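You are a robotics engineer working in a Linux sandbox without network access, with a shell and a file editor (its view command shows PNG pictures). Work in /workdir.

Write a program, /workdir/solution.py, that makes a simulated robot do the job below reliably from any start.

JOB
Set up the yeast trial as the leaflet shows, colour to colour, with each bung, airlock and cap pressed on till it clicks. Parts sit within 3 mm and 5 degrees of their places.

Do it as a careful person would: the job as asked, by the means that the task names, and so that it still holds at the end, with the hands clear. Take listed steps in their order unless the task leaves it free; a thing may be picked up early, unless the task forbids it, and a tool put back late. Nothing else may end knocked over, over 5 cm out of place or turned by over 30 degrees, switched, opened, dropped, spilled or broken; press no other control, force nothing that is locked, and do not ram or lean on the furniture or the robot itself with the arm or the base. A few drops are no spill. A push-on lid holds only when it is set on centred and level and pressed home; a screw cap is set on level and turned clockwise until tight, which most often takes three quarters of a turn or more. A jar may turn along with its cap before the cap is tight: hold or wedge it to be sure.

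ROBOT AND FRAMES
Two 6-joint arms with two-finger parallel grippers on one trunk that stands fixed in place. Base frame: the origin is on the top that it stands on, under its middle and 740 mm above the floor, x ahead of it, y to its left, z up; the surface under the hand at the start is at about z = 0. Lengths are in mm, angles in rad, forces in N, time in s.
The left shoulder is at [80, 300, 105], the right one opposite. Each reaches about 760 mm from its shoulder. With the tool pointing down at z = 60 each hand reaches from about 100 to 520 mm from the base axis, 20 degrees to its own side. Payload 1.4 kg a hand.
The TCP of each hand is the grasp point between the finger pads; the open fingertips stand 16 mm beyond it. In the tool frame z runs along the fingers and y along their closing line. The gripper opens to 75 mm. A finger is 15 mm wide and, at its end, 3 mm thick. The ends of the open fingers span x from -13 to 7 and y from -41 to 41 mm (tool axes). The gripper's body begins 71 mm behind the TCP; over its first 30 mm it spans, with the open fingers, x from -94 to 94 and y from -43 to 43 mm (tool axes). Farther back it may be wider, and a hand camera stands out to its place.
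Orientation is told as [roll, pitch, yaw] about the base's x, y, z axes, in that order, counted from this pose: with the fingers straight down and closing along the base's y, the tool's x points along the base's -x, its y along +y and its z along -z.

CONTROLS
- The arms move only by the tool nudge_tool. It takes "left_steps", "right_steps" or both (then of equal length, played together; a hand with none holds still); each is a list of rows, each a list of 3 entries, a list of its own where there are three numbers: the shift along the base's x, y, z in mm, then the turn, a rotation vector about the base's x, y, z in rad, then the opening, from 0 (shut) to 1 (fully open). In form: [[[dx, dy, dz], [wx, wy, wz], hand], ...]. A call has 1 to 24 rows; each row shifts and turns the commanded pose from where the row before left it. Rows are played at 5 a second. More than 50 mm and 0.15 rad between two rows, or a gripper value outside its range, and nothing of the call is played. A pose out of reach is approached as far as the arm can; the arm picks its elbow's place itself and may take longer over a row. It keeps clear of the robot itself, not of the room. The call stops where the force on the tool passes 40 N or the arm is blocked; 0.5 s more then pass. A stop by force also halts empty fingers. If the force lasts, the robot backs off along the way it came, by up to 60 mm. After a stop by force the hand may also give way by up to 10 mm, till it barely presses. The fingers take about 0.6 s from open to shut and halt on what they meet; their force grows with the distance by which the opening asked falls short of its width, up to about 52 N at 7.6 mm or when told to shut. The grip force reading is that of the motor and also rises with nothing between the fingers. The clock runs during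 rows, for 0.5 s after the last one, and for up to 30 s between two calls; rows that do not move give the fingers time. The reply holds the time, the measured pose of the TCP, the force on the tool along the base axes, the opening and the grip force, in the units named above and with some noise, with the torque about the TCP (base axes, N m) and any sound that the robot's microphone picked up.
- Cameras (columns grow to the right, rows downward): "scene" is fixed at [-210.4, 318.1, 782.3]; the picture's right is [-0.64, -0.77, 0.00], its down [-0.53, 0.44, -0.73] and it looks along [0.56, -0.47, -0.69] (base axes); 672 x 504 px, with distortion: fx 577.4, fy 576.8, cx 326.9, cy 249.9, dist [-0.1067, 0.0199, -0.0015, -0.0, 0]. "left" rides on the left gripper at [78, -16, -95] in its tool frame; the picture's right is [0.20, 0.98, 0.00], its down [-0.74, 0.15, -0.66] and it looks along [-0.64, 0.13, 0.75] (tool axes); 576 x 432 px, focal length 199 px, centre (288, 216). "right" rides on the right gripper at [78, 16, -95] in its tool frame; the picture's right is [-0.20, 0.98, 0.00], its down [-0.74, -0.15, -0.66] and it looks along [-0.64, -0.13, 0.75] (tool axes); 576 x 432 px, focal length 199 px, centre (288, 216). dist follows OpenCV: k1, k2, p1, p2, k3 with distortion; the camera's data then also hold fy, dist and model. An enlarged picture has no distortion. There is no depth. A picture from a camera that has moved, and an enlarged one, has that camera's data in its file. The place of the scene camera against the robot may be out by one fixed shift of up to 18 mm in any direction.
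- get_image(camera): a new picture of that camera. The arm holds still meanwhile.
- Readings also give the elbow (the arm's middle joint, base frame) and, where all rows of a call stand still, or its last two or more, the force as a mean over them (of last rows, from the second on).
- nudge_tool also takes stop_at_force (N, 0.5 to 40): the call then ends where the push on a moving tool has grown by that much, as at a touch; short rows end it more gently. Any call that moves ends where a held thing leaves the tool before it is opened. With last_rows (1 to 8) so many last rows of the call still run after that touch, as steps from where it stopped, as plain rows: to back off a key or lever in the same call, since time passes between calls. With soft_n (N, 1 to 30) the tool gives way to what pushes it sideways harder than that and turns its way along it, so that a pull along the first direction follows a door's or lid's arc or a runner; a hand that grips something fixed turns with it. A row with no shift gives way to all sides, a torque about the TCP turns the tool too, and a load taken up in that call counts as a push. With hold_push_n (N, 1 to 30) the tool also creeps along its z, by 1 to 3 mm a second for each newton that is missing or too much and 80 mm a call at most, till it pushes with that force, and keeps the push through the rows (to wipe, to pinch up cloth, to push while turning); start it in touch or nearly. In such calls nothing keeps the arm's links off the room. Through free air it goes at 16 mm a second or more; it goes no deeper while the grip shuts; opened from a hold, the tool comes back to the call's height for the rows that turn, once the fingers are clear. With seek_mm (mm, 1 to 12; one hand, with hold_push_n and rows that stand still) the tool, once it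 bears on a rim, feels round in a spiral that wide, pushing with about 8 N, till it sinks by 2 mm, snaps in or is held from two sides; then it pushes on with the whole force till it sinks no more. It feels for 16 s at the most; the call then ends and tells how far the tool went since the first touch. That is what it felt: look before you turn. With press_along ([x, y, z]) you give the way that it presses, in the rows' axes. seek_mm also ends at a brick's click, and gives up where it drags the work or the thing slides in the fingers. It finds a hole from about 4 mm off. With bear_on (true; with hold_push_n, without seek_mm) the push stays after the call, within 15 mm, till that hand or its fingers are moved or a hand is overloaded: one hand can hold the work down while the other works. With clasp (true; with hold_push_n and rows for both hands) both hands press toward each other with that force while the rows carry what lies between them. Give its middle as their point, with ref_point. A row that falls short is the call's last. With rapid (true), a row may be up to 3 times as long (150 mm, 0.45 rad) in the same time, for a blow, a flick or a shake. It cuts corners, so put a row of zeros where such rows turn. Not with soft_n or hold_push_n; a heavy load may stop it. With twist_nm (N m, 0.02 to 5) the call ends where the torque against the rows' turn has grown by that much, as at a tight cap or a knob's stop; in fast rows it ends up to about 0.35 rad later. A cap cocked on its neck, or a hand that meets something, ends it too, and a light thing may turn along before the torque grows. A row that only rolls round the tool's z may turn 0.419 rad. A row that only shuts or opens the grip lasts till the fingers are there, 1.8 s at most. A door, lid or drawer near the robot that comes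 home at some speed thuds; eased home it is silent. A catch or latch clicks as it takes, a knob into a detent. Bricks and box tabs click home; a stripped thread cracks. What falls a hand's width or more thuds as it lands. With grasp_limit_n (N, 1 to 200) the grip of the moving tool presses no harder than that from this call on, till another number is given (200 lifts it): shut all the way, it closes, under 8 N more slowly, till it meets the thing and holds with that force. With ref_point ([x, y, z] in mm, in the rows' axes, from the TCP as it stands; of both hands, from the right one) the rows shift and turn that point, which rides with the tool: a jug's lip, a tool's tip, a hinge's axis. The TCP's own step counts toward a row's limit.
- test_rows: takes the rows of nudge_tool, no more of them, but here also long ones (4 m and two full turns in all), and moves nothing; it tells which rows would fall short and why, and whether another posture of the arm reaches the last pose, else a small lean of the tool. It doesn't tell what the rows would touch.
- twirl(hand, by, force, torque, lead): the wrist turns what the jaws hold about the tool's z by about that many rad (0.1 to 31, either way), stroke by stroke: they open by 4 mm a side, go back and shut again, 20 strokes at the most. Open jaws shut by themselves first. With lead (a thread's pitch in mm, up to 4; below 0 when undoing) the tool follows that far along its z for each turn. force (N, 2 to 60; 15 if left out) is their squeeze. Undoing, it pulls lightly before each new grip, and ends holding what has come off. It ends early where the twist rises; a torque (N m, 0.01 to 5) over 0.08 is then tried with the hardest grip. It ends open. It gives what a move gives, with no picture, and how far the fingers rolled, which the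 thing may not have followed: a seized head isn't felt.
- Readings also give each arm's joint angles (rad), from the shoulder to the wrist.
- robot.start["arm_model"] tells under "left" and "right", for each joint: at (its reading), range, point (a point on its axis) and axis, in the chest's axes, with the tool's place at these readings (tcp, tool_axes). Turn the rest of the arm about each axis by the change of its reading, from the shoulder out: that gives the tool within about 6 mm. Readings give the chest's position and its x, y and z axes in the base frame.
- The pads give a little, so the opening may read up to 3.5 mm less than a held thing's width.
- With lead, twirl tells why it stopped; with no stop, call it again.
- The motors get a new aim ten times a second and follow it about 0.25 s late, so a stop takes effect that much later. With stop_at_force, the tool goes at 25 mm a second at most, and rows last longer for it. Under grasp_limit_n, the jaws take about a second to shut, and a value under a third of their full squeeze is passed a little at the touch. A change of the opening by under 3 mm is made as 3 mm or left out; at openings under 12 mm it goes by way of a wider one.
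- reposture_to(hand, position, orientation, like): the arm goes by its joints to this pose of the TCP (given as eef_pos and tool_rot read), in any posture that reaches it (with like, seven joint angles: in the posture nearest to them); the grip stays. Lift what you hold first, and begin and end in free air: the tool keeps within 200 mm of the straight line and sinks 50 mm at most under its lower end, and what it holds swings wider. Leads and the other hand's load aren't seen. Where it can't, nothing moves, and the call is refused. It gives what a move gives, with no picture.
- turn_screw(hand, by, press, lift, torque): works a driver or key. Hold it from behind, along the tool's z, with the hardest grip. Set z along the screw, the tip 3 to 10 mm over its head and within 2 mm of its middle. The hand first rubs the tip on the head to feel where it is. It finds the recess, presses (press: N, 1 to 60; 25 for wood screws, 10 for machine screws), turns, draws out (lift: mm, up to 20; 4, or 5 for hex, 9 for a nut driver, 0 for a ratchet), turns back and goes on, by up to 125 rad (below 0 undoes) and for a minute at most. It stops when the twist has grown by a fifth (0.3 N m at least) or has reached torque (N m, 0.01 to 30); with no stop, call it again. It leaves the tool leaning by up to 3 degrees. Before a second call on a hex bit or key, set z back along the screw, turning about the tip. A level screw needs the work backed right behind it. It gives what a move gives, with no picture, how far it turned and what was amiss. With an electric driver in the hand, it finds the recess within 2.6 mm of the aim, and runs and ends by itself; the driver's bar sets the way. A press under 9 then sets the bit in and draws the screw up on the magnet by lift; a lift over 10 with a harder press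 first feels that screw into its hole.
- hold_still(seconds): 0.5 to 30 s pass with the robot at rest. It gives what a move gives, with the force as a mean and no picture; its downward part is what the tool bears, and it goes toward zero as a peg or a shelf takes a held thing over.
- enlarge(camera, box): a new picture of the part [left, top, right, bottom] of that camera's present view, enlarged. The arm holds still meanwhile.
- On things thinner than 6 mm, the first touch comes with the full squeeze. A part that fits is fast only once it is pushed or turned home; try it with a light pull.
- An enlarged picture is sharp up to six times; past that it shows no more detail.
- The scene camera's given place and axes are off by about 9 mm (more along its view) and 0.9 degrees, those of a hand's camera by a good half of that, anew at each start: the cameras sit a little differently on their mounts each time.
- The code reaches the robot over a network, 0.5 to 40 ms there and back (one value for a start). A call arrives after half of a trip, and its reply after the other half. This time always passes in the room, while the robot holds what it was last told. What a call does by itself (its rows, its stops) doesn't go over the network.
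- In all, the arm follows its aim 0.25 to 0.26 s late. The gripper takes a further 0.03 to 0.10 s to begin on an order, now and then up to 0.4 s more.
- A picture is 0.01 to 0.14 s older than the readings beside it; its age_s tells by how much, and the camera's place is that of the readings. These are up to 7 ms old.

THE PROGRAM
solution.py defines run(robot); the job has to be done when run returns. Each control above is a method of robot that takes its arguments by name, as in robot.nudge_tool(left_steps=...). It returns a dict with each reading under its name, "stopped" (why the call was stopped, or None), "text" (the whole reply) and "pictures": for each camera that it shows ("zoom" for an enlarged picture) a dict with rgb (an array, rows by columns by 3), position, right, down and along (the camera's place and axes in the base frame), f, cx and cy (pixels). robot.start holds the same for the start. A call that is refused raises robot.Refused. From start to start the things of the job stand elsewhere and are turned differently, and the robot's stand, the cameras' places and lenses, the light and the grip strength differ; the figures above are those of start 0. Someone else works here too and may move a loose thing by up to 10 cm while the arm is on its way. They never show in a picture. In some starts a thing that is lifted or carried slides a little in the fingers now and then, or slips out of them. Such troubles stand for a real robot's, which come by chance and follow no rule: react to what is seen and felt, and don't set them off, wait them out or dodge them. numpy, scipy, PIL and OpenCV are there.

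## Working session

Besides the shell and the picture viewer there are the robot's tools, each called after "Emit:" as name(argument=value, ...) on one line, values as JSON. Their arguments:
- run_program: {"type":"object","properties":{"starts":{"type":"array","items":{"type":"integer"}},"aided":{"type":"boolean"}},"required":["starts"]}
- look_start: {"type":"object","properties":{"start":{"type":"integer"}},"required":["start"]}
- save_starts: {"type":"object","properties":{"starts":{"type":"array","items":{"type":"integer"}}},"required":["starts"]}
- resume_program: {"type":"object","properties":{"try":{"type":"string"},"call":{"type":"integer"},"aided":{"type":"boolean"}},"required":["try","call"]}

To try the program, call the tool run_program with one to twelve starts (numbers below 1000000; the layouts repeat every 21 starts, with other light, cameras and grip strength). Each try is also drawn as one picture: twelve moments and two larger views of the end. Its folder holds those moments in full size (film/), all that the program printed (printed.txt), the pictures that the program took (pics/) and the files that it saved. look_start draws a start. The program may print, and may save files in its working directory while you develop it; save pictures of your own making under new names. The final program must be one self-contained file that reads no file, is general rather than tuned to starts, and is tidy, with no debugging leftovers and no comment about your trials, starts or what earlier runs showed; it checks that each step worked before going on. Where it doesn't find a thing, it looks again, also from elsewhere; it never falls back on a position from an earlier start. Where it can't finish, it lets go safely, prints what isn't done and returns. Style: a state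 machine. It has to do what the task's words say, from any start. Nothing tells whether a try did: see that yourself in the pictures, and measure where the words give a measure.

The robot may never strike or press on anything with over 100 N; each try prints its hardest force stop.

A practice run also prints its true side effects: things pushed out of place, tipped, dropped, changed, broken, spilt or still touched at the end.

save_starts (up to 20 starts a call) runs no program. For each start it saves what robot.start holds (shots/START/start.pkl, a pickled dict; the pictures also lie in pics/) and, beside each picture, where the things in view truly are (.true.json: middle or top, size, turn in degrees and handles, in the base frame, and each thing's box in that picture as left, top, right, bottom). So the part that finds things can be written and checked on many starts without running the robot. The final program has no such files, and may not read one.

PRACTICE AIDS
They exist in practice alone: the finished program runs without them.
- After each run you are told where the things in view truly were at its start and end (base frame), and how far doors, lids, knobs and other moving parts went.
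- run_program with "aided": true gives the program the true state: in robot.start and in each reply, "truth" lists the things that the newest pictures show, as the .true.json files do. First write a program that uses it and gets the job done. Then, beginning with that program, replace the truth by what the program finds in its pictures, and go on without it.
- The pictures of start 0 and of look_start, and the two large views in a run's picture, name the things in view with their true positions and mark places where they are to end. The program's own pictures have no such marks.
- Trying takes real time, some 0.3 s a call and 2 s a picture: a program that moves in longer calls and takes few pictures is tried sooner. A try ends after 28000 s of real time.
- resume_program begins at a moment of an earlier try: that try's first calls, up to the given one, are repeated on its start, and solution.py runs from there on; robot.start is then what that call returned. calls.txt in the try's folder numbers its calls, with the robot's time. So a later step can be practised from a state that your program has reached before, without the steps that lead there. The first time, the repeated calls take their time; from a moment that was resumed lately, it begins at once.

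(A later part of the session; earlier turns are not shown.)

```bash
cd /workdir; cat m/k_job.py; cat x/dev.py x/r1.py x/e3.py build.py
```

```text
# ---------------------------------------------------------------- the job

# How far a part may be from where it is expected: along, and about, the base's or the tool's axes.
AT_REST = np.array([5, 5, 2, 1.5 * DEG, 1.5 * DEG, 6 * DEG])
IN_HAND = np.array([4, 1.2, 4, 1.5 * DEG, 8 * DEG, 1.5 * DEG])
IN_STACK = np.array([3, 3, 2, 0.4 * DEG, 0.4 * DEG, 0])
JUST_SET = np.array([3, 3, 4, 4 * DEG, 4 * DEG, 0])
RACK_SPREAD = np.array([3, 3, 1, 0, 0, 0.5 * DEG])
FOUND = 0.3  # the share of its edges that shows a thing to be there
TRIES = 7    # for each part


class State(Enum):
    SURVEY = auto()
    CHOOSE = auto()
    APPROACH = auto()
    GRIP = auto()
    CARRY = auto()
    LINE_UP = auto()
    INSERT = auto()
    SET_DOWN = auto()
    RELEASE = auto()
    CHECK = auto()
    PRESS = auto()
    SEARCH = auto()
    RECOVER = auto()
    FINISH = auto()
    DONE = auto()


class Job:
    """The state machine. Each state is the method of its name, and gives the next state."""

    def __init__(self, robot):
        self.rig = Rig(robot)
        self.world = self.rig.world
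        self.arm = self.rig.arms[0]
        self.part = self.move = self.target = None
        self.snapped = False
        self.tries, self.last_seen = Counter(), {}

    def run(self):
        state = State.SURVEY
        while state is not State.DONE:
            log(state.name, self.part or '')  # DEV
            try:
                state = getattr(self, state.name.lower())()
            except Trouble as trouble:
                log('TROUBLE', trouble)  # DEV
                self.tries['troubles'] += 1
                if state is State.FINISH:
                    state = State.DONE
                elif state is State.SURVEY or self.tries['troubles'] > 25:
                    state = State.FINISH
                else:
                    state = State.RECOVER

    # ------------------------------------------------------------ helpers

    def support(self, part):
        """The thing that a part goes into or onto."""
        below = KINDS.index(part.kind) - 1
        return self.world.things.get('cork rack' if below < 0 else f'{part.colour} {KINDS[below]}')

    def seat(self, part):
        """The pose that a part has when it is home."""
        support = self.support(part)
        if part.kind == 'bottle':
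            return support.pose @ self.world.wells[part.colour]
        return support.pose @ shift(0, 0, support.shape.height - part.shape.sinks)

    def measure(self, thing, spread, axes=np.eye(3)):
        """Looks closely at a thing and corrects its pose. Tells whether it was seen."""
        blockers = [part for part in self.world.parts()
                    if part is not thing and length(part.middle - thing.middle) < 150]
        if thing.kind == 'rack':
            view = self.rig.look(self.arm)
            pose, score = fit(thing, [view], RACK_SPREAD, SEARCH[3:])
        else:
            view = self.rig.zoom(self.arm, apply(thing.pose, rings(*sum(thing.shape.profile, []))))
            pose, score = align(thing, view, spread, axes, blockers) if view else (thing.pose, 0.0)
        shot('m', thing, view, pose, score, blockers)  # DEV
        log('   measure', thing, score, ctr(thing, pose), 'd', difference(thing.pose, pose)[:3], tr(thing))  # DEV
        if score > FOUND:
            thing.pose = pose
        return score > FOUND

    def holding(self):
        return -12 < self.arm.width - self.part.shape.width < 4

    def check_grasp(self):
        """Makes sure that the part is in the hand, and sees how it lies there."""
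        arm, part = self.arm, self.part
        if not self.holding():
            raise Trouble(f'the {part} is not between the fingers')
        self.measure(part, IN_HAND, arm.tool()[:3, :3])
        arm.grasp = inverse(part.pose) @ arm.tool()

    def hold_at(self, height, step=10.0, within=0.8, trims=7):
        """Brings the held part, and above all its lower end, to a height over its target."""
        grasp = self.arm.grasp
        self.rig.settle(self.arm, shift(height * UP) @ self.target @ grasp, inverse(grasp)[:3, 3],
                        step, within, trims)

    def push_home(self, tool, bias):
        """Pushes straight down from a pose of the tool, harder and harder, till there is a snap."""
        rig, arm, snaps = self.rig, self.arm, self.rig.snaps
        for push in range(6, 43, 4):
            sunk = min(0, arm.tool()[2, 3] - tool[2, 3])
            free = rig.glide(arm, shift(sunk * UP) @ tool, 3, push=push, bias=bias)
            off = difference(tool, arm.tool())  # DEV
            log('   push', push, 'off', off[:3], off[3:] / DEG, 'F', arm.force, 'w', arm.width, tr(self.part))  # DEV
            if rig.snaps > snaps or not free:
                break
        self.snapped |= rig.snaps > snaps

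    def withdraw(self):
        """Takes the hand straight away from where it is. Tells whether it had a free way."""
        arm = self.arm
        way = self.world.way_out(arm, arm.tool(), arm.width, self.world.obstacles(arm),
                                 arm.held and (arm.held, arm.grasp))
        return self.rig.glide(arm, shift(STAND_OFF * (UP if way is None else way)) @ arm.tool())

    def lose(self, part):
        self.last_seen[str(part)] = part.middle * (1, 1, 0)
        self.world.things.pop(str(part), None)

    # ------------------------------------------------------------ states

    def survey(self):
        Survey(self.rig).run()
        save_state(self, 'state.pkl')  # DEV
        for thing in self.world.things.values(): log(thing, ctr(thing), tr(thing))  # DEV
        return State.CHOOSE

    def choose(self):
        """Picks the next move, keeping to the leaflet's order of the kinds of parts."""
        world = self.world
        save_state(self, f'state{LOG[1]}.pkl')  # DEV
        if any(self.tries[f'{colour} {kind}'] < TRIES for kind, colour in world.missing()):
            return State.SEARCH
        world.doubt = 0
        for kind in KINDS:
            due = [part for part in world.parts() if part.kind == kind and not part.home
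                   and self.tries[str(part)] < TRIES and self.support(part)
                   and (kind == 'bottle' or self.support(part).home)]
            self.move = cheapest(plan_move(world, part, self.seat(part)) for part in due)
            if self.move:
                self.part, self.arm, self.snapped = self.move.part, self.move.take.arm, False
                self.tries[str(self.part)] += 1
                self.tries['line-ups'] = self.tries['presses'] = 0
                grasp = inverse(self.part.pose) @ self.move.take.tool  # DEV
                log('   move', self.part, self.arm.name, self.move.role, self.move.cost, 'tilt', np.arctan2(length(grasp[:2, 2]) * np.sign(grasp[2, 0] * -1), -grasp[2, 2]) / DEG, self.arm.solve(self.move.take.tool) / DEG)  # DEV
                return State.APPROACH
        return State.FINISH

    def approach(self):
        rig, arm, part, take = self.rig, self.arm, self.part, self.move.take
        rig.park(self.world.other(arm))
        arm.opening = part.shape.width + WIDE_GAP
        rig.travel(arm, arm.solve(shift(STAND_OFF * take.way) @ take.tool))
        grasp = inverse(part.pose) @ take.tool
        for share in (1, 0.5):
            rig.settle(arm, shift(share * STAND_OFF * take.way) @ part.pose @ grasp, within=3)
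            if not self.measure(part, AT_REST):
                self.lose(part)
                raise Trouble(f'the {part} is not where it was')
        take.tool = part.pose @ grasp
        return State.GRIP

    def grip(self):
        rig, arm, part = self.rig, self.arm, self.part
        rig.settle(arm, self.move.take.tool, step=6, within=1.3)
        rig.set_fingers(arm, 0, grasp_limit_n=part.shape.squeeze)
        log('   grip', arm.width, rig.reply[arm.name + '_gripper_force'], arm.force)  # DEV
        if not self.holding():
            raise Trouble(f'the fingers missed the {part}')
        arm.held, arm.grasp = part, inverse(part.pose) @ arm.tool()
        if not self.withdraw():
            raise Trouble(f'the {part} did not come away')
        self.check_grasp()
        return State.CARRY

    def carry(self):
        arm, part, move = self.arm, self.part, self.move
        stance = Stances(self.world, arm, part, move.goal, move.role, arm.grasp[None]).cheapest()
        if stance is None:
            raise Trouble(f'the {part} cannot be put there the way it is held')
        self.target = stance.tool @ inverse(arm.grasp)
        rise = HOVER + (part.shape.sinks if move.role == 'seat' else 10)
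        log('   stance', stance.cost, arm.solve(stance.tool) / DEG)  # DEV
        self.rig.travel(arm, arm.solve(shift(rise * UP) @ stance.tool))
        return State.LINE_UP if move.role == 'seat' else State.SET_DOWN

    def line_up(self):
        """Looks and corrects in turn, till the part is right over its seat."""
        part, support = self.part, self.support(self.part)
        self.tries['line-ups'] += 1
        self.hold_at(part.shape.sinks + HOVER, within=3)
        self.check_grasp()
        for step in range(9):
            self.measure(support, IN_STACK)
            self.target = respun(self.seat(part), self.target)
            off = inverse(self.target) @ part.pose
            log('   line', off[:3, 3], lean(off) / DEG)  # DEV
            if step and length(off[:2, 3]) < 0.3 + 0.07 * step and lean(off) < 1.5 * DEG:
                break
            self.hold_at(part.shape.sinks + 4, 5, 0.5, trims=2)
        return State.INSERT

    def insert(self):
        """Lowers the part onto its catch. A hard one is pushed home in the grip."""
        rig, arm, part, shape = self.rig, self.arm, self.part, self.part.shape
        bias = arm.bias()
        for height in (shape.sinks - 6, shape.catch):
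            free = rig.glide(arm, shift(height * UP) @ self.target @ arm.grasp, 3)
            miss = difference(shift(height * UP) @ self.target, part.pose)
            log('   in', miss[:3], miss[3:] / DEG, 'F', arm.force, 'w', arm.width, tr(part))  # DEV
            if not free or miss[2] > 3.5:
                if self.tries['line-ups'] < 3:
                    return State.LINE_UP
                raise Trouble(f'the {part} does not go in')
        if shape.catch and not shape.soft:
            self.push_home(shift(shape.catch * UP) @ self.target @ arm.grasp, bias)
        rig.glide(arm, arm.tool(), bias=bias)
        return State.RELEASE

    def set_down(self):
        self.check_grasp()
        self.hold_at(8, within=2)
        self.rig.glide(self.arm, shift(-1.5 * UP) @ self.target @ self.arm.grasp, 3)
        return State.RELEASE

    def release(self):
        rig, arm, part = self.rig, self.arm, self.part
        arm.held = None
        rig.set_fingers(arm, part.shape.width + NARROW_GAP)
        part.pose = shift(part.shape.catch * UP * (self.move.role == 'seat' and not self.snapped)) @ self.target
        self.withdraw()
        return State.CHECK

    def check(self):
        """Sees whether the part lies where it was put, is still to be pressed, or is home."""
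        part = self.part
        if not self.measure(part, JUST_SET if self.move.role == 'seat' else AT_REST):
            self.lose(part)
        elif self.move.role == 'seat':
            self.measure(self.support(part), IN_STACK)
            off = inverse(self.seat(part)) @ part.pose
            log('   check', off[:3, 3], lean(off) / DEG, self.snapped)  # DEV
            if length(off[:2, 3]) < 4 and lean(off) < 10 * DEG and off[2, 3] < part.shape.catch + 5:
                if self.snapped or not part.shape.catch:
                    part.home = True
                elif self.tries['presses'] < 3:
                    return State.PRESS
        return State.CHOOSE

    def press(self):
        """Presses on the part's top with the fingertips."""
        rig, arm, part = self.rig, self.arm, self.part
        self.tries['presses'] += 1
        top = shift(apply(part.pose, part.shape.height * UP)[0] - part.shape.height * UP)
        stance = Stances(self.world, arm, part, top, 'press', touches(part)).cheapest()
        if stance is None:
            raise Trouble(f'the top of the {part} is out of reach')
        log('   stance', stance.cost, arm.solve(stance.tool) / DEG)  # DEV
        arm.opening = part.shape.tips
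        rig.travel(arm, arm.solve(shift(25 * UP) @ stance.tool))
        rig.settle(arm, shift(4 * UP) @ stance.tool, (6, 0, 16), within=1)
        bias = arm.bias()
        self.push_home(stance.tool, bias)
        rig.glide(arm, shift(30 * UP) @ stance.tool, bias=bias)
        part.pose = shift(-part.shape.catch * self.snapped * UP) @ part.pose
        return State.CHECK

    def recover(self):
        """Frees the hand after trouble: it puts down what it still holds, or opens, and rises."""
        rig, arm, part, world = self.rig, self.arm, self.part, self.world
        if arm.held and self.holding():
            self.withdraw()
            self.check_grasp()
            for pose in resting_places(world, part, lean(part.pose) > 45 * DEG or part.kind == 'airlock'):
                if Stances(world, arm, part, pose, 'leave', arm.grasp[None]).cheapest():
                    self.move = replace(self.move, goal=pose, role='leave')
                    return State.CARRY
            return State.FINISH
        if arm.opening == 0:
            arm.held = None
            self.lose(part)
            rig.set_fingers(arm, part.shape.width + WIDE_GAP)
        for _ in range(3):
            if arm.tool()[2, 3] < 150:
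                self.withdraw()
        return State.CHOOSE

    def search(self):
        """Looks for a missing part, in widening circles round the place where it was last seen."""
        rig, world = self.rig, self.world
        kind, colour = min(world.missing(), key=lambda each: self.tries[f'{each[1]} {each[0]}'])
        name, views = f'{colour} {kind}', []
        world.doubt = world.missing_height()
        table = table_grid(40).reshape(-1, 3)
        away = length(table - self.last_seen.get(name, np.zeros(3)))
        for radius, count in ((110, 3), (300, 5), (2000, 10)):
            targets = table[away < radius]
            for arm in world.arms:
                own = targets[targets[:, 1] * arm.side > 0]
                if len(own) >= len(targets) / 3:
                    views += rig.tour(arm, own, count, 220)
            for part in find_parts(views, colour, [kind], world.things.values()):
                world.things[name] = part
                log('   found', part, ctr(part), tr(part))  # DEV
                return State.CHOOSE
        self.tries[name] += TRIES // 2 + 1
        return State.CHOOSE

    def finish(self):
        for arm in self.world.arms:
            self.rig.park(arm)
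        return State.DONE


import pickle,time,os,traceback
np.set_printoptions(precision=1,suppress=True,linewidth=220)
LOG=[None,0,0.0];TRACE=[];SHOTS=[];TRUTH={}
def log(*a):
    a=[round(float(x),2) if isinstance(x,(float,np.floating)) else x for x in a]
    if LOG[0] is None: print(*a)
    else: print(f'[{LOG[1]} {LOG[2]:.0f}s]',*a,file=LOG[0],flush=True)
def trace(g,arm,r):
    LOG[2]=r['time_s']
    TRACE.append(dict(n=LOG[1],arm=arm.name,aim=arm.aim,reading=arm.reading,f=arm.force,m=r[arm.name+'_moment'],w=arm.width,gf=r[arm.name+'_gripper_force'],t=r['time_s'],held=str(arm.held)))
def raw(v):
    R=v.reported
    return dict(arm=v.arm.name,pic=dict(png=cv2.imencode('.png',v.rgb)[1],f=v.focal,cx=v.centre[0],cy=v.centre[1],position=R[:3,3],right=R[:3,0],down=R[:3,1],along=R[:3,2]),reading=v.reading,width=v.opening,other=v.other[1:])
def cooked(r,arms):
    a=arms[r['arm']=='right'];o=arms[r['arm']=='left'];a.reading,a.width=r['reading'],r['width'];a.angles=a.motor_angles(a.reading)
    v=View(a,dict(r['pic'],rgb=cv2.imdecode(r['pic']['png'],1)));v.other=(o,*r['other']);return v
def crop(thing,v,size=300,pose=None,tint=True,reach=3):
    pose=thing.pose if pose is None else pose
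    P,N=outline(thing,pose,v)
    if len(P)==0: return np.zeros((size,size,3),'u1')
    px,dep=v.project(P);q=np.clip(px,0,v.size);c=(q.min(0)+q.max(0))/2;h=np.ptp(q,axis=0).max()*.7+4;s=size/2/h
    M=np.array([[s,0,size/2-(c[0]-.5)*s],[0,s,size/2-(c[1]-.5)*s]]);img=cv2.warpAffine(v.rgb[...,::-1],M,(size,size),flags=cv2.INTER_CUBIC)
    if tint: m=cv2.warpAffine(v.tinted(thing.colour)*255,M,(size,size))>127;img[cv2.morphologyEx(m.astype('u1'),cv2.MORPH_GRADIENT,np.ones((2,2)))>0]=(255,255,0)
    off=find_edges(v,thing.colour,px,N,max(1.5,reach*v.focal/dep.mean()));seen=v.shows(P,past_hand=thing is not v.arm.held)
    for p,n,o,k in zip(px,N,off,seen):
        cv2.circle(img,((p-c)*s+size/2).astype(int).tolist(),1,(0,255,0) if k else (0,90,0),-1)
        if o==o and k: cv2.circle(img,((p+n*o-c)*s+size/2).astype(int).tolist(),1,(255,0,255),-1)
    return img
def shot(tag,thing,v,pose,score,blockers=()):
    if v is None: return
    os.makedirs('fits',exist_ok=True)
    im=cv2.resize(crop(thing,v,300,pose,tint=False),(340,255)) if thing.kind=='rack' else wire(thing,v,pose,255,blockers)
    cv2.putText(im,f'{LOG[1]} {thing} {score:.2f}',(2,12),0,.45,(255,255,255),1);cv2.imwrite(f'fits/{LOG[1]:04d}_{tag}_{thing.kind}.jpg',im)
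    h=v.arm.held
    pickle.dump(dict(tag=tag,kind=thing.kind,colour=thing.colour,prior=thing.pose,pose=pose,score=score,blockers=[(b.kind,b.colour,b.pose) for b in blockers],held=thing is h,load=h and (h.kind,h.colour,h.pose),views=[raw(v)],truth=dict(TRUTH)),open(f'fits/{LOG[1]:04d}_{tag}_{thing.kind}.pkl','wb'))
class Counted:
    def __init__(s,robot): s.r=robot;s.start=robot.start;s.Refused=robot.Refused
    def __getattr__(s,n):
        def f(**k):
            LOG[1]+=1;r=getattr(s.r,n)(**k)
            for l in r['text'].split('\n'):
                if any(w in l.lower() for w in ('click','thud','sound','heard','crack')): log('SOUND',l[:200])
            T=r.get('truth')
            if T:
                for t in (T['things'] if isinstance(T,dict) else T): TRUTH[t['name'].replace('trial ','').replace('dust ','')]=dict(t,n=LOG[1])
            return r
        return f
def tr(p):
    t=TRUTH.get(str(p))
    return '' if not t else f"T{LOG[1]-t['n']}:{t['centre']} tilt {t['tilt']} yaw {t['yaw']}"
def ctr(p,pose=None):
    pose=p.pose if pose is None else pose
    return f"{(pose@[0,0,p.shape.height/2,1])[:3]} lean {lean(pose)/DEG:.1f}"
def save_state(job,name):
    W=job.world
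    pickle.dump(dict(n=LOG[1],arms=[{k:v for k,v in vars(a).items() if k!='held'} for a in W.arms],things={k:vars(t) for k,t in W.things.items()},wells=W.wells,extra={k:v for k,v in vars(W).items() if k in ('known',)}),open(name,'wb'))
def load_world(name):
    d=pickle.load(open(name,'rb'));arms=[]
    for v in d['arms']:
        a=Arm.__new__(Arm);a.heading=np.zeros(6);vars(a).update(v,held=None);arms.append(a)
    W=World(arms);W.things={k:Thing(**v) for k,v in d['things'].items()};W.wells=d['wells']
    if abs(list(W.wells.values())[0][1,3])+abs(list(W.wells.values())[1][1,3])>1e-6: W.wells={k:shift(round((inverse(W.things['cork rack'].pose)@w)[0,3]),0,WELL_FLOOR) for k,w in W.wells.items()}
    W.doubt=0;LOG[1]=d['n']
    return W
def resumed(robot,name):
    W=load_world(name);pics={h:dict(position=[0,0,0],right=[1,0,0],down=[0,1,0],along=[0,0,1]) for h in ('left','right')}
    r=Counted(robot);n=LOG[1];r.start=dict(r.hold_still(seconds=.5),pictures=pics);job=Job(r);job.world=job.rig.world=W;job.rig.arms=W.arms
    for a in W.arms: a.update(r.start)
    job.survey=lambda:State.CHOOSE
    return job
def wire(thing,v,pose,size=400,blockers=()):
    P,N=wireframe(thing,pose,v,blockers);img=cv2.resize(v.rgb[...,::-1],(size*4//3,size),interpolation=cv2.INTER_AREA);s=size/v.size[1]
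    if len(P):
        o,S=edge_strengths(v,P,N,3);S=(S*(np.abs(o)<.35)).max(1)
        for p,k in zip(v.project(P)[0],S): cv2.circle(img,((p*s-.5)*16).astype(int).tolist(),20,(0,255,0) if k>.4 else (255,0,255),-1,cv2.LINE_AA,4)
    return img


def run(robot):
    LOG[0]=open('log.txt','w');job=resumed(robot,open('/workdir/resume.txt').read().strip()) if robot.start['time_s']>0 else Job(Counted(robot))
    try: job.run()
    except Exception: log(traceback.format_exc());print(traceback.format_exc()[-600:])
    pickle.dump(TRACE,open('trace.pkl','wb'))
    print('home',sum(p.home for p in job.world.parts()),'snaps',job.rig.snaps,'troubles',job.tries['troubles'],'calls',LOG[1],'t',LOG[2])


def run(robot):
    LOG[0]=open('log.txt','w');job=resumed(robot,open('/workdir/resume.txt').read().strip());g=job.rig
    def insert():
        a,p=job.arm,job.part;b=job.support(p);seat=job.seat
        for dx,dy in ((0,0),(1,0),(0,1),(-1,0),(0,-1),(0,0),(1.7,0),(0,1.7),(-1.7,0),(0,-1.7),(0,0),(2.5,0),(0,2.5),(0,0)):
            job.seat=lambda part: shift(dx,dy,0)@seat(part)
            job.line_up();log('TEST',dx,dy);job.seat=seat
            for h in (10,7,5,3.5,2):
                ok=g.glide(a,shift(h*UP)@job.target@a.grasp,3);m=difference(shift(h*UP)@job.target,p.pose)
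                t,u=TRUTH[str(p)],TRUTH[str(b)]
                log('  h',h,m[:3],'F',a.force,t['centre'],t['tilt'],u['centre'],u['tilt'])
                if a.force[2]>11: break
            g.glide(a,shift(24*UP)@job.target@a.grasp,4)
        return State.DONE
    job.insert=insert
    try: job.run()
    except Exception: log(traceback.format_exc());print(traceback.format_exc()[-600:])
    pickle.dump(TRACE,open('trace.pkl','wb'))
"""build.py [final] extra...  -> solution.py (or lib.py)"""
import sys,glob,re
args=sys.argv[1:]
src=''.join(open(f).read() for f in sorted(glob.glob('/workdir/m/[a-y]*_*.py')))
open('/workdir/lib.py','w').write(src)
if args and args[0]=='final':
    src='\n'.join(l for l in src.split('\n') if not l.rstrip().endswith('# DEV')).rstrip()+'\n'
    open('/workdir/solution.py','w').write(src)
elif args:
    open('/workdir/solution.py','w').write(src+''.join(open(a).read() for a in args))
```

View /workdir/start0/pics/000_scene.png

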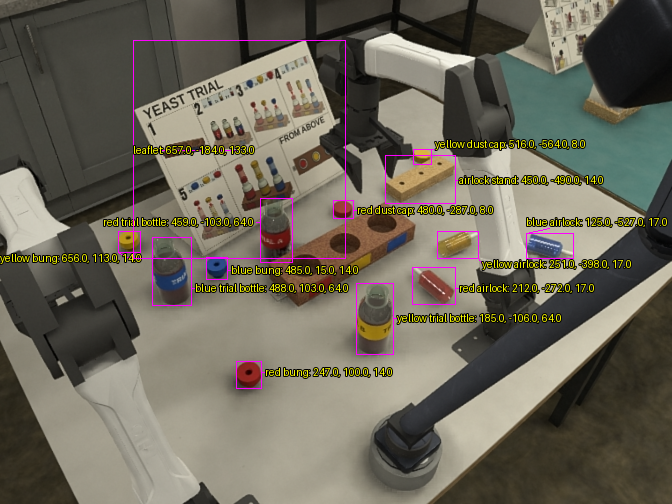

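```bash
cd /workdir; ls runs; ls pics shots | head -50; ls runs/021_start1; cat runs/021_start1/log.txt | cut -c1-220 | head -120
```

```text
002_start0
003_start0
004_start0
004_start21
004_start42
005_start12
005_start14
005_start17
005_start2
006_start14
007_start14
008_start0
008_start11
008_start14
008_start18
008_start19
008_start8
009_start12
009_start19
009_start2
009_start5
010_start1
010_start12
011_start1
011_start12
012_start1
013_start4
014_start1
015_start4
016_start1
017_start1
018_start1
019_start1
020_start1
021_start1
pics:

shots:
0
1
10
11
12
13
14
15
16
17
18
19
2
3
4
5
6
7
8
9
calls.txt
film
film.png
fits
log.txt
pics
printed.txt
solution.py
state235.pkl
trace.pkl
[235 0s] SURVEY 
[235 0s] CHOOSE 
[235 0s]    move red bung left seat 4.29 tilt 20.0 [-13.3  21.4  10.4  46.6 -14.6  43.7]
[235 0s] APPROACH red bung
[236 335s]    settle [ 2.8  0.8 -0.5] [-0.5 -0.5 -0.6] 0 [ 2.8  0.8 -0.5] [-0.5 -0.5 -0.6]
[237 335s]    measure red bung 0.92 [436.6 196.1  14.1] lean 0.2 d [ 0.7 -0.6  0.2] T0:[423.0, 197.0, 14.0] tilt 0 yaw -18.0
[238 337s]    settle [ 1.   1.2 -1.1] [ 0.5 -0.6  0.4] 0 [ 1.   1.2 -1.1] [ 0.5 -0.6  0.4]
[239 337s]    measure red bung 0.92 [436.6 195.6  13.8] lean 0.1 d [ 0.  -0.5 -0.3] T0:[423.0, 197.0, 14.0] tilt 0 yaw -18.0
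[239 337s] GRIP red bung
[240 338s]    settle [ 0.1 -0.9  0.4] [-0.4  0.4 -0.4] 0 [ 0.1 -0.9  0.4] [-0.4  0.4 -0.4]
[241 341s]    grip 34.6 9.4 [-0.7  0.2  0.6]
[243 343s]    measure red bung 0.61 [432.9 203.8  63.8] lean 0.8 d [ 1.1 -0.2 -0.3] T0:[419.0, 204.0, 64.0] tilt 0 yaw -18.0
[243 343s] CARRY red bung
[243 343s]    stance 3.4 [-33.1  13.3  -6.2  65.    1.9  -4.3]
[244 347s] LINE_UP red bung
[244 347s]    settle [-0.4  2.6  0.2] [0.4 0.2 0.6] 0 [-0.5  2.9  0.2] [0.4 0.2 0.6]
[245 347s]    measure red bung 0.85 [380.2  93.2 164. ] lean 0.6 d [-0.8  0.2  1.1] T0:[367.0, 93.0, 164.0] tilt 1 yaw 11.0
[246 347s]    measure red bottle 0.6 [380.9  96.2  72.5] lean 0.2 d [0.5 0.2 1.5] T0:[369.0, 96.0, 72.0] tilt 0 yaw 173.0
[246 347s]    line [-1.9 -2.4 27.4] 0.44
[249 350s]    settle [-0.5 -1.2 -1.3] [ 0.   0.3 -0.1] 1 [-0.7 -0.2  1.3] [0.  0.5 0.1]
[250 350s]    measure red bottle 0.59 [381.   95.6  72.9] lean 0.4 d [ 0.3 -0.7  0.4] T0:[369.0, 96.0, 72.0] tilt 0 yaw 173.0
[250 350s]    line [-0.2 -0.4 17.7] 0.33
[250 350s]    settle [0.2 0.4 0.3] [-0.1  0.3  0.1] 0 [0.  0.4 0.3] [-0.1  0.3  0.1]
[251 350s]    measure red bottle 0.58 [381.   95.7  73.1] lean 0.4 d [0.  0.  0.2] T0:[369.0, 96.0, 72.0] tilt 0 yaw 173.0
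[251 350s]    line [-0.1 -0.5 17.5] 0.29
[252 351s]    settle [0.1 0.5 0.5] [-0.1  0.3  0.1] 1 [-0.1  0.4  0. ] [-0.1  0.3  0.1]
[253 351s]    measure red bottle 0.6 [381.   95.7  73.2] lean 0.4 d [0.  0.1 0.1] T0:[369.0, 96.0, 72.0] tilt 0 yaw 173.0
[253 351s]    line [-0.1 -0.5 17.9] 0.31
[253 351s]    settle [0.1 0.5 0.1] [-0.1  0.3  0.1] 0 [-0.   0.5  0.1] [-0.1  0.3  0.1]
[254 351s]    measure red bottle 0.59 [381.1  95.7  73. ] lean 0.4 d [ 0.  -0.  -0.2] T0:[369.0, 96.0, 72.0] tilt 0 yaw 173.0
[254 351s]    line [-0.3 -0.5 18.1] 0.37
[254 351s] INSERT red bung
[255 353s]    settle [ 0.2 -2.4  0. ] [-0.2 -0.  -0.2] 0 [ 0.2 -2.5  0. ] [-0.2 -0.  -0.2]
[256 353s]    measure red bung 0.83 [380.1  98.5 164.6] lean 0.4 d [-0.5  0.1 -0.3] T0:[367.0, 98.0, 164.0] tilt 0 yaw 12.0
[257 353s]    measure red bottle 0.59 [381.2  96.7  72.8] lean 0.2 d [-0.1  1.1 -0.2] T0:[369.0, 96.0, 72.0] tilt 0 yaw 173.0
[257 353s]    line [ 0.1  1.8 27.8] 0.32
[260 356s]    settle [1.  1.7 0.5] [ 0.4 -0.5  0.1] 1 [0.2 1.3 0.5] [ 0.6 -0.4 -0.1]
[261 356s]    measure red bottle 0.6 [381.7  96.9  72.8] lean 0.3 d [0.5 0.1 0.1] T0:[369.0, 96.0, 72.0] tilt 0 yaw 173.0
[261 356s]    line [-1.  -0.9 17.7] 0.62
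[263 358s]    settle [0.2 0.9 0.3] [ 0.5 -0.4 -0.1] 1 [0.1 0.8 0.3] [ 0.5 -0.4 -0.3]
[264 358s]    measure red bottle 0.6 [381.8  97.   72.6] lean 0.3 d [ 0.2  0.1 -0.2] T0:[369.0, 96.0, 72.0] tilt 0 yaw 173.0
[264 358s]    line [-0.6 -0.8 18.1] 0.64
[265 359s]    settle [-0.   0.6 -0.1] [ 0.5 -0.4 -0.3] 1 [-0.4  0.1 -0.3] [ 0.5 -0.4 -0.4]
[266 359s]    measure red bottle 0.6 [381.8  97.1  72.8] lean 0.4 d [0.1 0.  0.2] T0:[369.0, 96.0, 72.0] tilt 0 yaw 173.0
[266 359s]    line [ 0.3 -0.5 18. ] 0.66
[266 359s]    settle [-0.7 -0.1 -0. ] [ 0.5 -0.5 -0.4] 0 [-0.5  0.1 -0. ] [ 0.5 -0.5 -0.4]
[267 359s]    measure red bottle 0.6 [381.9  97.1  72.7] lean 0.3 d [ 0.  -0.  -0.1] T0:[369.0, 96.0, 72.0] tilt 0 yaw 173.0
[267 359s]    line [ 0.3 -0.4 18.1] 0.66
[267 359s] TEST 0 0
[268 360s]   h 10 [-0.   1.6  1.6] F [ 0.8 -1.4  3.8] [369.0, 99.0, 148.0] 0 [369.0, 96.0, 72.0] 0
[269 361s]   h 7 [-0.1  1.1  2.7] F [-0.2 -0.5  9.3] [369.0, 99.0, 147.0] 1 [369.0, 96.0, 72.0] 0
[270 363s]   h 5 [ 3.6 -1.7 -0.5] F [-0.6  0.2  7.9] [371.0, 97.0, 143.0] 12 [369.0, 96.0, 72.0] 0
[271 364s]   h 3.5 [ 2.3 -3.   0.3] F [-1.3  0.8  8.8] [371.0, 96.0, 143.0] 14 [369.0, 96.0, 72.0] 0
[272 365s]   h 2 [ 3.1 -1.5  2.3] F [ 2.8 -1.8  9.3] [371.0, 96.0, 143.0] 14 [369.0, 96.0, 72.0] 0
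[274 367s]    settle [ 0.1 -1.9 -1. ] [-0.4  0.2 -0. ] 0 [-0.  -2.1 -1. ] [-0.4  0.2 -0. ]
[275 367s]    measure red bung 0.89 [381.  100.1 167. ] lean 8.7 d [-2.3  2.1  1.4] T0:[368.0, 100.0, 166.0] tilt 9 yaw 9.0
[276 367s]    measure red bottle 0.57 [383.5  95.3  73.4] lean 0.2 d [ 1.5 -1.6  0.7] T0:[371.0, 95.0, 72.0] tilt 0 yaw 175.0
[276 367s]    line [-1.2  7.6 29.8] 8.92
[279 370s]    settle [ 1.9 -0.9 -0.1] [-0.2 -0.7  0.1] 1 [-2.1  2.3  0.2] [0.5 0.3 0.1]
[280 370s]    measure red bottle 0.57 [383.3  95.9  73.1] lean 0.2 d [-0.2  0.6 -0.3] T0:[371.0, 95.0, 72.0] tilt 0 yaw 175.0
[280 370s]    line [ 1.4 -3.2 20.2] 0.63
[282 372s]    settle [-2.7  1.8 -2.1] [0.5 0.3 0.1] 1 [-1.4  1.3 -1.9] [ 0.3 -0.1 -0.1]
[283 372s]    measure red bottle 0.58 [383.3  96.3  73.4] lean 0.1 d [-0.1  0.4  0.3] T0:[371.0, 95.0, 72.0] tilt 0 yaw 175.0
[283 372s]    line [-0.1  0.9 17. ] 0.32
[285 374s]    settle [ 0.5 -0.9  1. ] [ 0.3 -0.1 -0.1] 1 [-1.3  0.6 -2.2] [0.4 0.  0. ]
[286 374s]    measure red bottle 0.58 [382.9  95.2  72.8] lean 0.1 d [-0.4 -1.  -0.5] T0:[371.0, 95.0, 72.0] tilt 0 yaw 175.0
[286 374s]    line [ 0.3  0.7 18.1] 0.43
[288 376s]    settle [ 0.1 -1.  -0.1] [0.4 0.1 0. ] 1 [ 0.4  0.2 -0.6] [0.5 0.  0.1]
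[289 376s]    measure red bottle 0.58 [382.7  94.8  73. ] lean 0.1 d [-0.2 -0.5  0.2] T0:[371.0, 95.0, 72.0] tilt 0 yaw 175.0
[289 376s]    line [-0.   0.7 17.8] 0.48
[291 377s]    settle [ 0.4 -0.8  0.2] [0.5 0.  0.1] 1 [ 0.4 -0.6  0.2] [ 0.5 -0.   0.2]
[292 377s]    measure red bottle 0.59 [382.4  94.3  73. ] lean 0.1 d [-0.3 -0.5 -0. ] T0:[371.0, 95.0, 72.0] tilt 0 yaw 175.0
[292 377s]    line [ 0.   0.6 17.7] 0.46
[292 377s] TEST 1 0
[293 379s]   h 10 [-1.   2.3 -0. ] F [0.  0.7 1.7] [370.0, 97.0, 147.0] 0 [371.0, 96.0, 72.0] 0
[294 380s]   h 7 [ 0.4  1.1 -1.1] F [0.1 0.5 3.3] [371.0, 96.0, 143.0] 3 [371.0, 95.0, 72.0] 0
[295 380s]   h 5 [-0.5 -0.2  0.9] F [1.8 0.1 3.4] [370.0, 96.0, 143.0] 3 [371.0, 95.0, 72.0] 0
[296 381s]   h 3.5 [ 1.7 -0.   1.4] F [-0.1  0.8  5.5] [372.0, 95.0, 142.0] 4 [371.0, 95.0, 72.0] 1
[297 382s]   h 2 [ 3.9 -3.2  1.3] F [-2.4  2.9  7.7] [374.0, 93.0, 142.0] 8 [372.0, 94.0, 73.0] 2
[299 385s]    settle [ 0.3  1.4 -0.9] [-0.3 -0.1 -0.2] 0 [ 0.3  1.2 -0.9] [-0.3 -0.1 -0.2]
[300 385s]    measure red bung 0.85 [383.7  92.5 166.8] lean 2.5 d [ 1.  -1.1  1. ] T0:[371.0, 93.0, 166.0] tilt 2 yaw 1.0
[301 385s]    measure red bottle 0.34 [384.1  92.5  74.8] lean 0.5 d [ 1.3 -1.1  1.9] T0:[371.0, 93.0, 95.0] tilt 0 yaw -179.0
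[301 385s]    line [-0.8 -0.6 28. ] 3.01
[304 388s]    settle [ 1.9 -1.5  1.7] [ 0.1 -0.3 -0.3] 1 [ 0.3 -0.7 -1.1] [-0.1 -0.5 -0.3]
[305 388s]    measure red bottle 0.62 [382.9  94.7  85.9] lean 0.4 d [-1.3  1.9 11.1] T0:[370.0, 95.0, 85.0] tilt 1 yaw -179.0
[305 388s]    line [-0.5 -1.4  7.4] 0.54
[307 390s]    settle [-1.7 -0.9  1.1] [-0.   0.2 -0.6] 1 [-0.1 -0.  -0.5] [ 0.   0.3 -0.1]
[308 390s]    measure red bottle 0.63 [383.   95.7  96.7] lean 0.1 d [ 0.5  0.6 10.8] T0:[371.0, 96.0, 95.0] tilt 0 yaw -179.0
[308 390s]    line [-0.4 -1.2  7.7] 0.29
[311 393s]    settle [0.2 1.2 0.8] [ 0.3 -0.2  0.2] 1 [0.5 0.3 0.2] [ 0.5 -0.2  0.2]
[312 393s]    measure red bottle 0.62 [381.5  95.6 108.1] lean 0.9 d [-1.5 -1.  11.4] T0:[369.0, 95.0, 107.0] tilt 1 yaw -179.0
[312 393s]    line [-0.2 -1.1  7.5] 0.31
[315 395s]    settle [-0.9 -0.2  1.7] [-0.   0.1  0. ] 1 [ 1.1  0.5 -1.2] [-0.1 -0.  -0.1]
[316 395s]    measure red bottle 0.6 [380.9  98.3 118.9] lean 1.1 d [-0.5  2.5 10.8] T0:[368.0, 98.0, 118.0] tilt 1 yaw -179.0
[316 395s]    line [-0.  -1.4  7.3] 0.3
[318 398s]    settle [-2.   1.6  0.1] [-0.   0.3 -0.2] 1 [-0.2 -0.  -0.2] [-0.2  0.  -0.3]
[319 398s]    measure red bottle 0.61 [380.9  99.4 129.7] lean 1.2 d [ 0.2  1.  10.8] T0:[368.0, 99.0, 128.0] tilt 1 yaw -179.0
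[319 398s]    line [-0.4 -1.3  7.4] 0.29
[322 401s]    settle [1.2 0.4 0.3] [-0.   0.   0.1] 1 [ 1.6 -0.7  1.5] [ 0.2  0.2 -0.1]
[323 401s]    measure red bottle 0.29 [382.5  99.7 128. ] lean 1.3 d [ 1.6  0.2 -1.7] T0:[369.0, 100.0, 140.0] tilt 1 yaw -179.0
[323 401s]    line [ 0.7 -1.2 19.1] 0.27
[325 403s]    settle [-1.1  0.2 -1.1] [ 0.2  0.2 -0.1] 1 [ 0.2 -1.   1.4] [-0.   0.   0.2]
[326 403s]    measure red bottle 0.6 [380.3  99.8 139.8] lean 1.2 d [-0.7  0.4 10.1] T0:[368.0, 100.0, 139.0] tilt 1 yaw -179.0
[326 403s]    line [-0.2 -0.9  7.7] 0.11
[329 406s]    settle [-1.8  0.9 -1.2] [0.4 0.4 0.1] 1 [ 0.8 -1.4 -0.8] [ 0.1 -0.2  0.3]
[330 406s]    measure red bottle 0.61 [377.7 101.  149.8] lean 1.1 d [-2.8  1.3  9.9] T0:[366.0, 102.0, 149.0] tilt 1 yaw -179.0
[330 406s]    line [-0.3 -1.4  7.7] 0.13
[333 408s]    settle [-2.7  1.8  0.7] [0.2 0.3 0.2] 1 [ 0.6 -0.1 -0.2] [0.1 0.1 0.4]
[333 408s] TEST 0 1
[334 410s]   h 10 [ 1.7 -0.4  0.5] F [ 2.3 -1.6 -0.2] [367.0, 102.0, 223.0] 1 [366.0, 101.0, 151.0] 1
[335 411s]   h 7 [ 0.3 -1.3  1. ] F [ 2.2 -1.  -1.3] [366.0, 103.0, 220.0] 1 [365.0, 102.0, 149.0] 1
[336 412s]   h 5 [-0.1  0.7  0. ] F [ 2.2 -1.5 -1.3] [365.0, 104.0, 217.0] 1 [364.0, 103.0, 146.0] 1
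[337 412s]   h 3.5 [-0.9  2.3 -1.1] F [ 2.  -1.4 -1.9] [364.0, 105.0, 215.0] 1 [363.0, 104.0, 143.0] 1
[338 413s]   h 2 [ 0.8 -2.2 -0. ] F [-0.7  0.8 -3.5] [366.0, 102.0, 215.0] 1 [366.0, 101.0, 143.0] 1
[340 416s]    settle [-0.   1.4  0.2] [-0. -0.  0.] 0 [0.  1.4 0.2] [-0. -0.  0.]
[341 416s]    measure red bung 0.8 [377.7 102.1 241.3] lean 1.1 d [-0.1  0.2 -0.2] T0:[365.0, 103.0, 241.0] tilt 1 yaw 1.0
[342 416s]    measure red bottle 0.34 [377.7 100.9 149.3] lean 0.9 d [ 0.3  0.2 -0.5] T0:[364.0, 102.0, 169.0] tilt 1 yaw -179.0
[342 416s]    line [ 0.9 -0.8 28.1] 0.39
[345 419s]    settle [-0.1 -1.1 -1.2] [-0.4 -0.1  0. ] 1 [-0.5 -1.2  2.8] [-0.4  0.8  0.1]
[346 419s]    measure red bottle 0.28 [379.4 101.2 148.1] lean 0.5 d [ 1.8  0.8 -1.2] T0:[366.0, 102.0, 160.0] tilt 1 yaw -179.0
```

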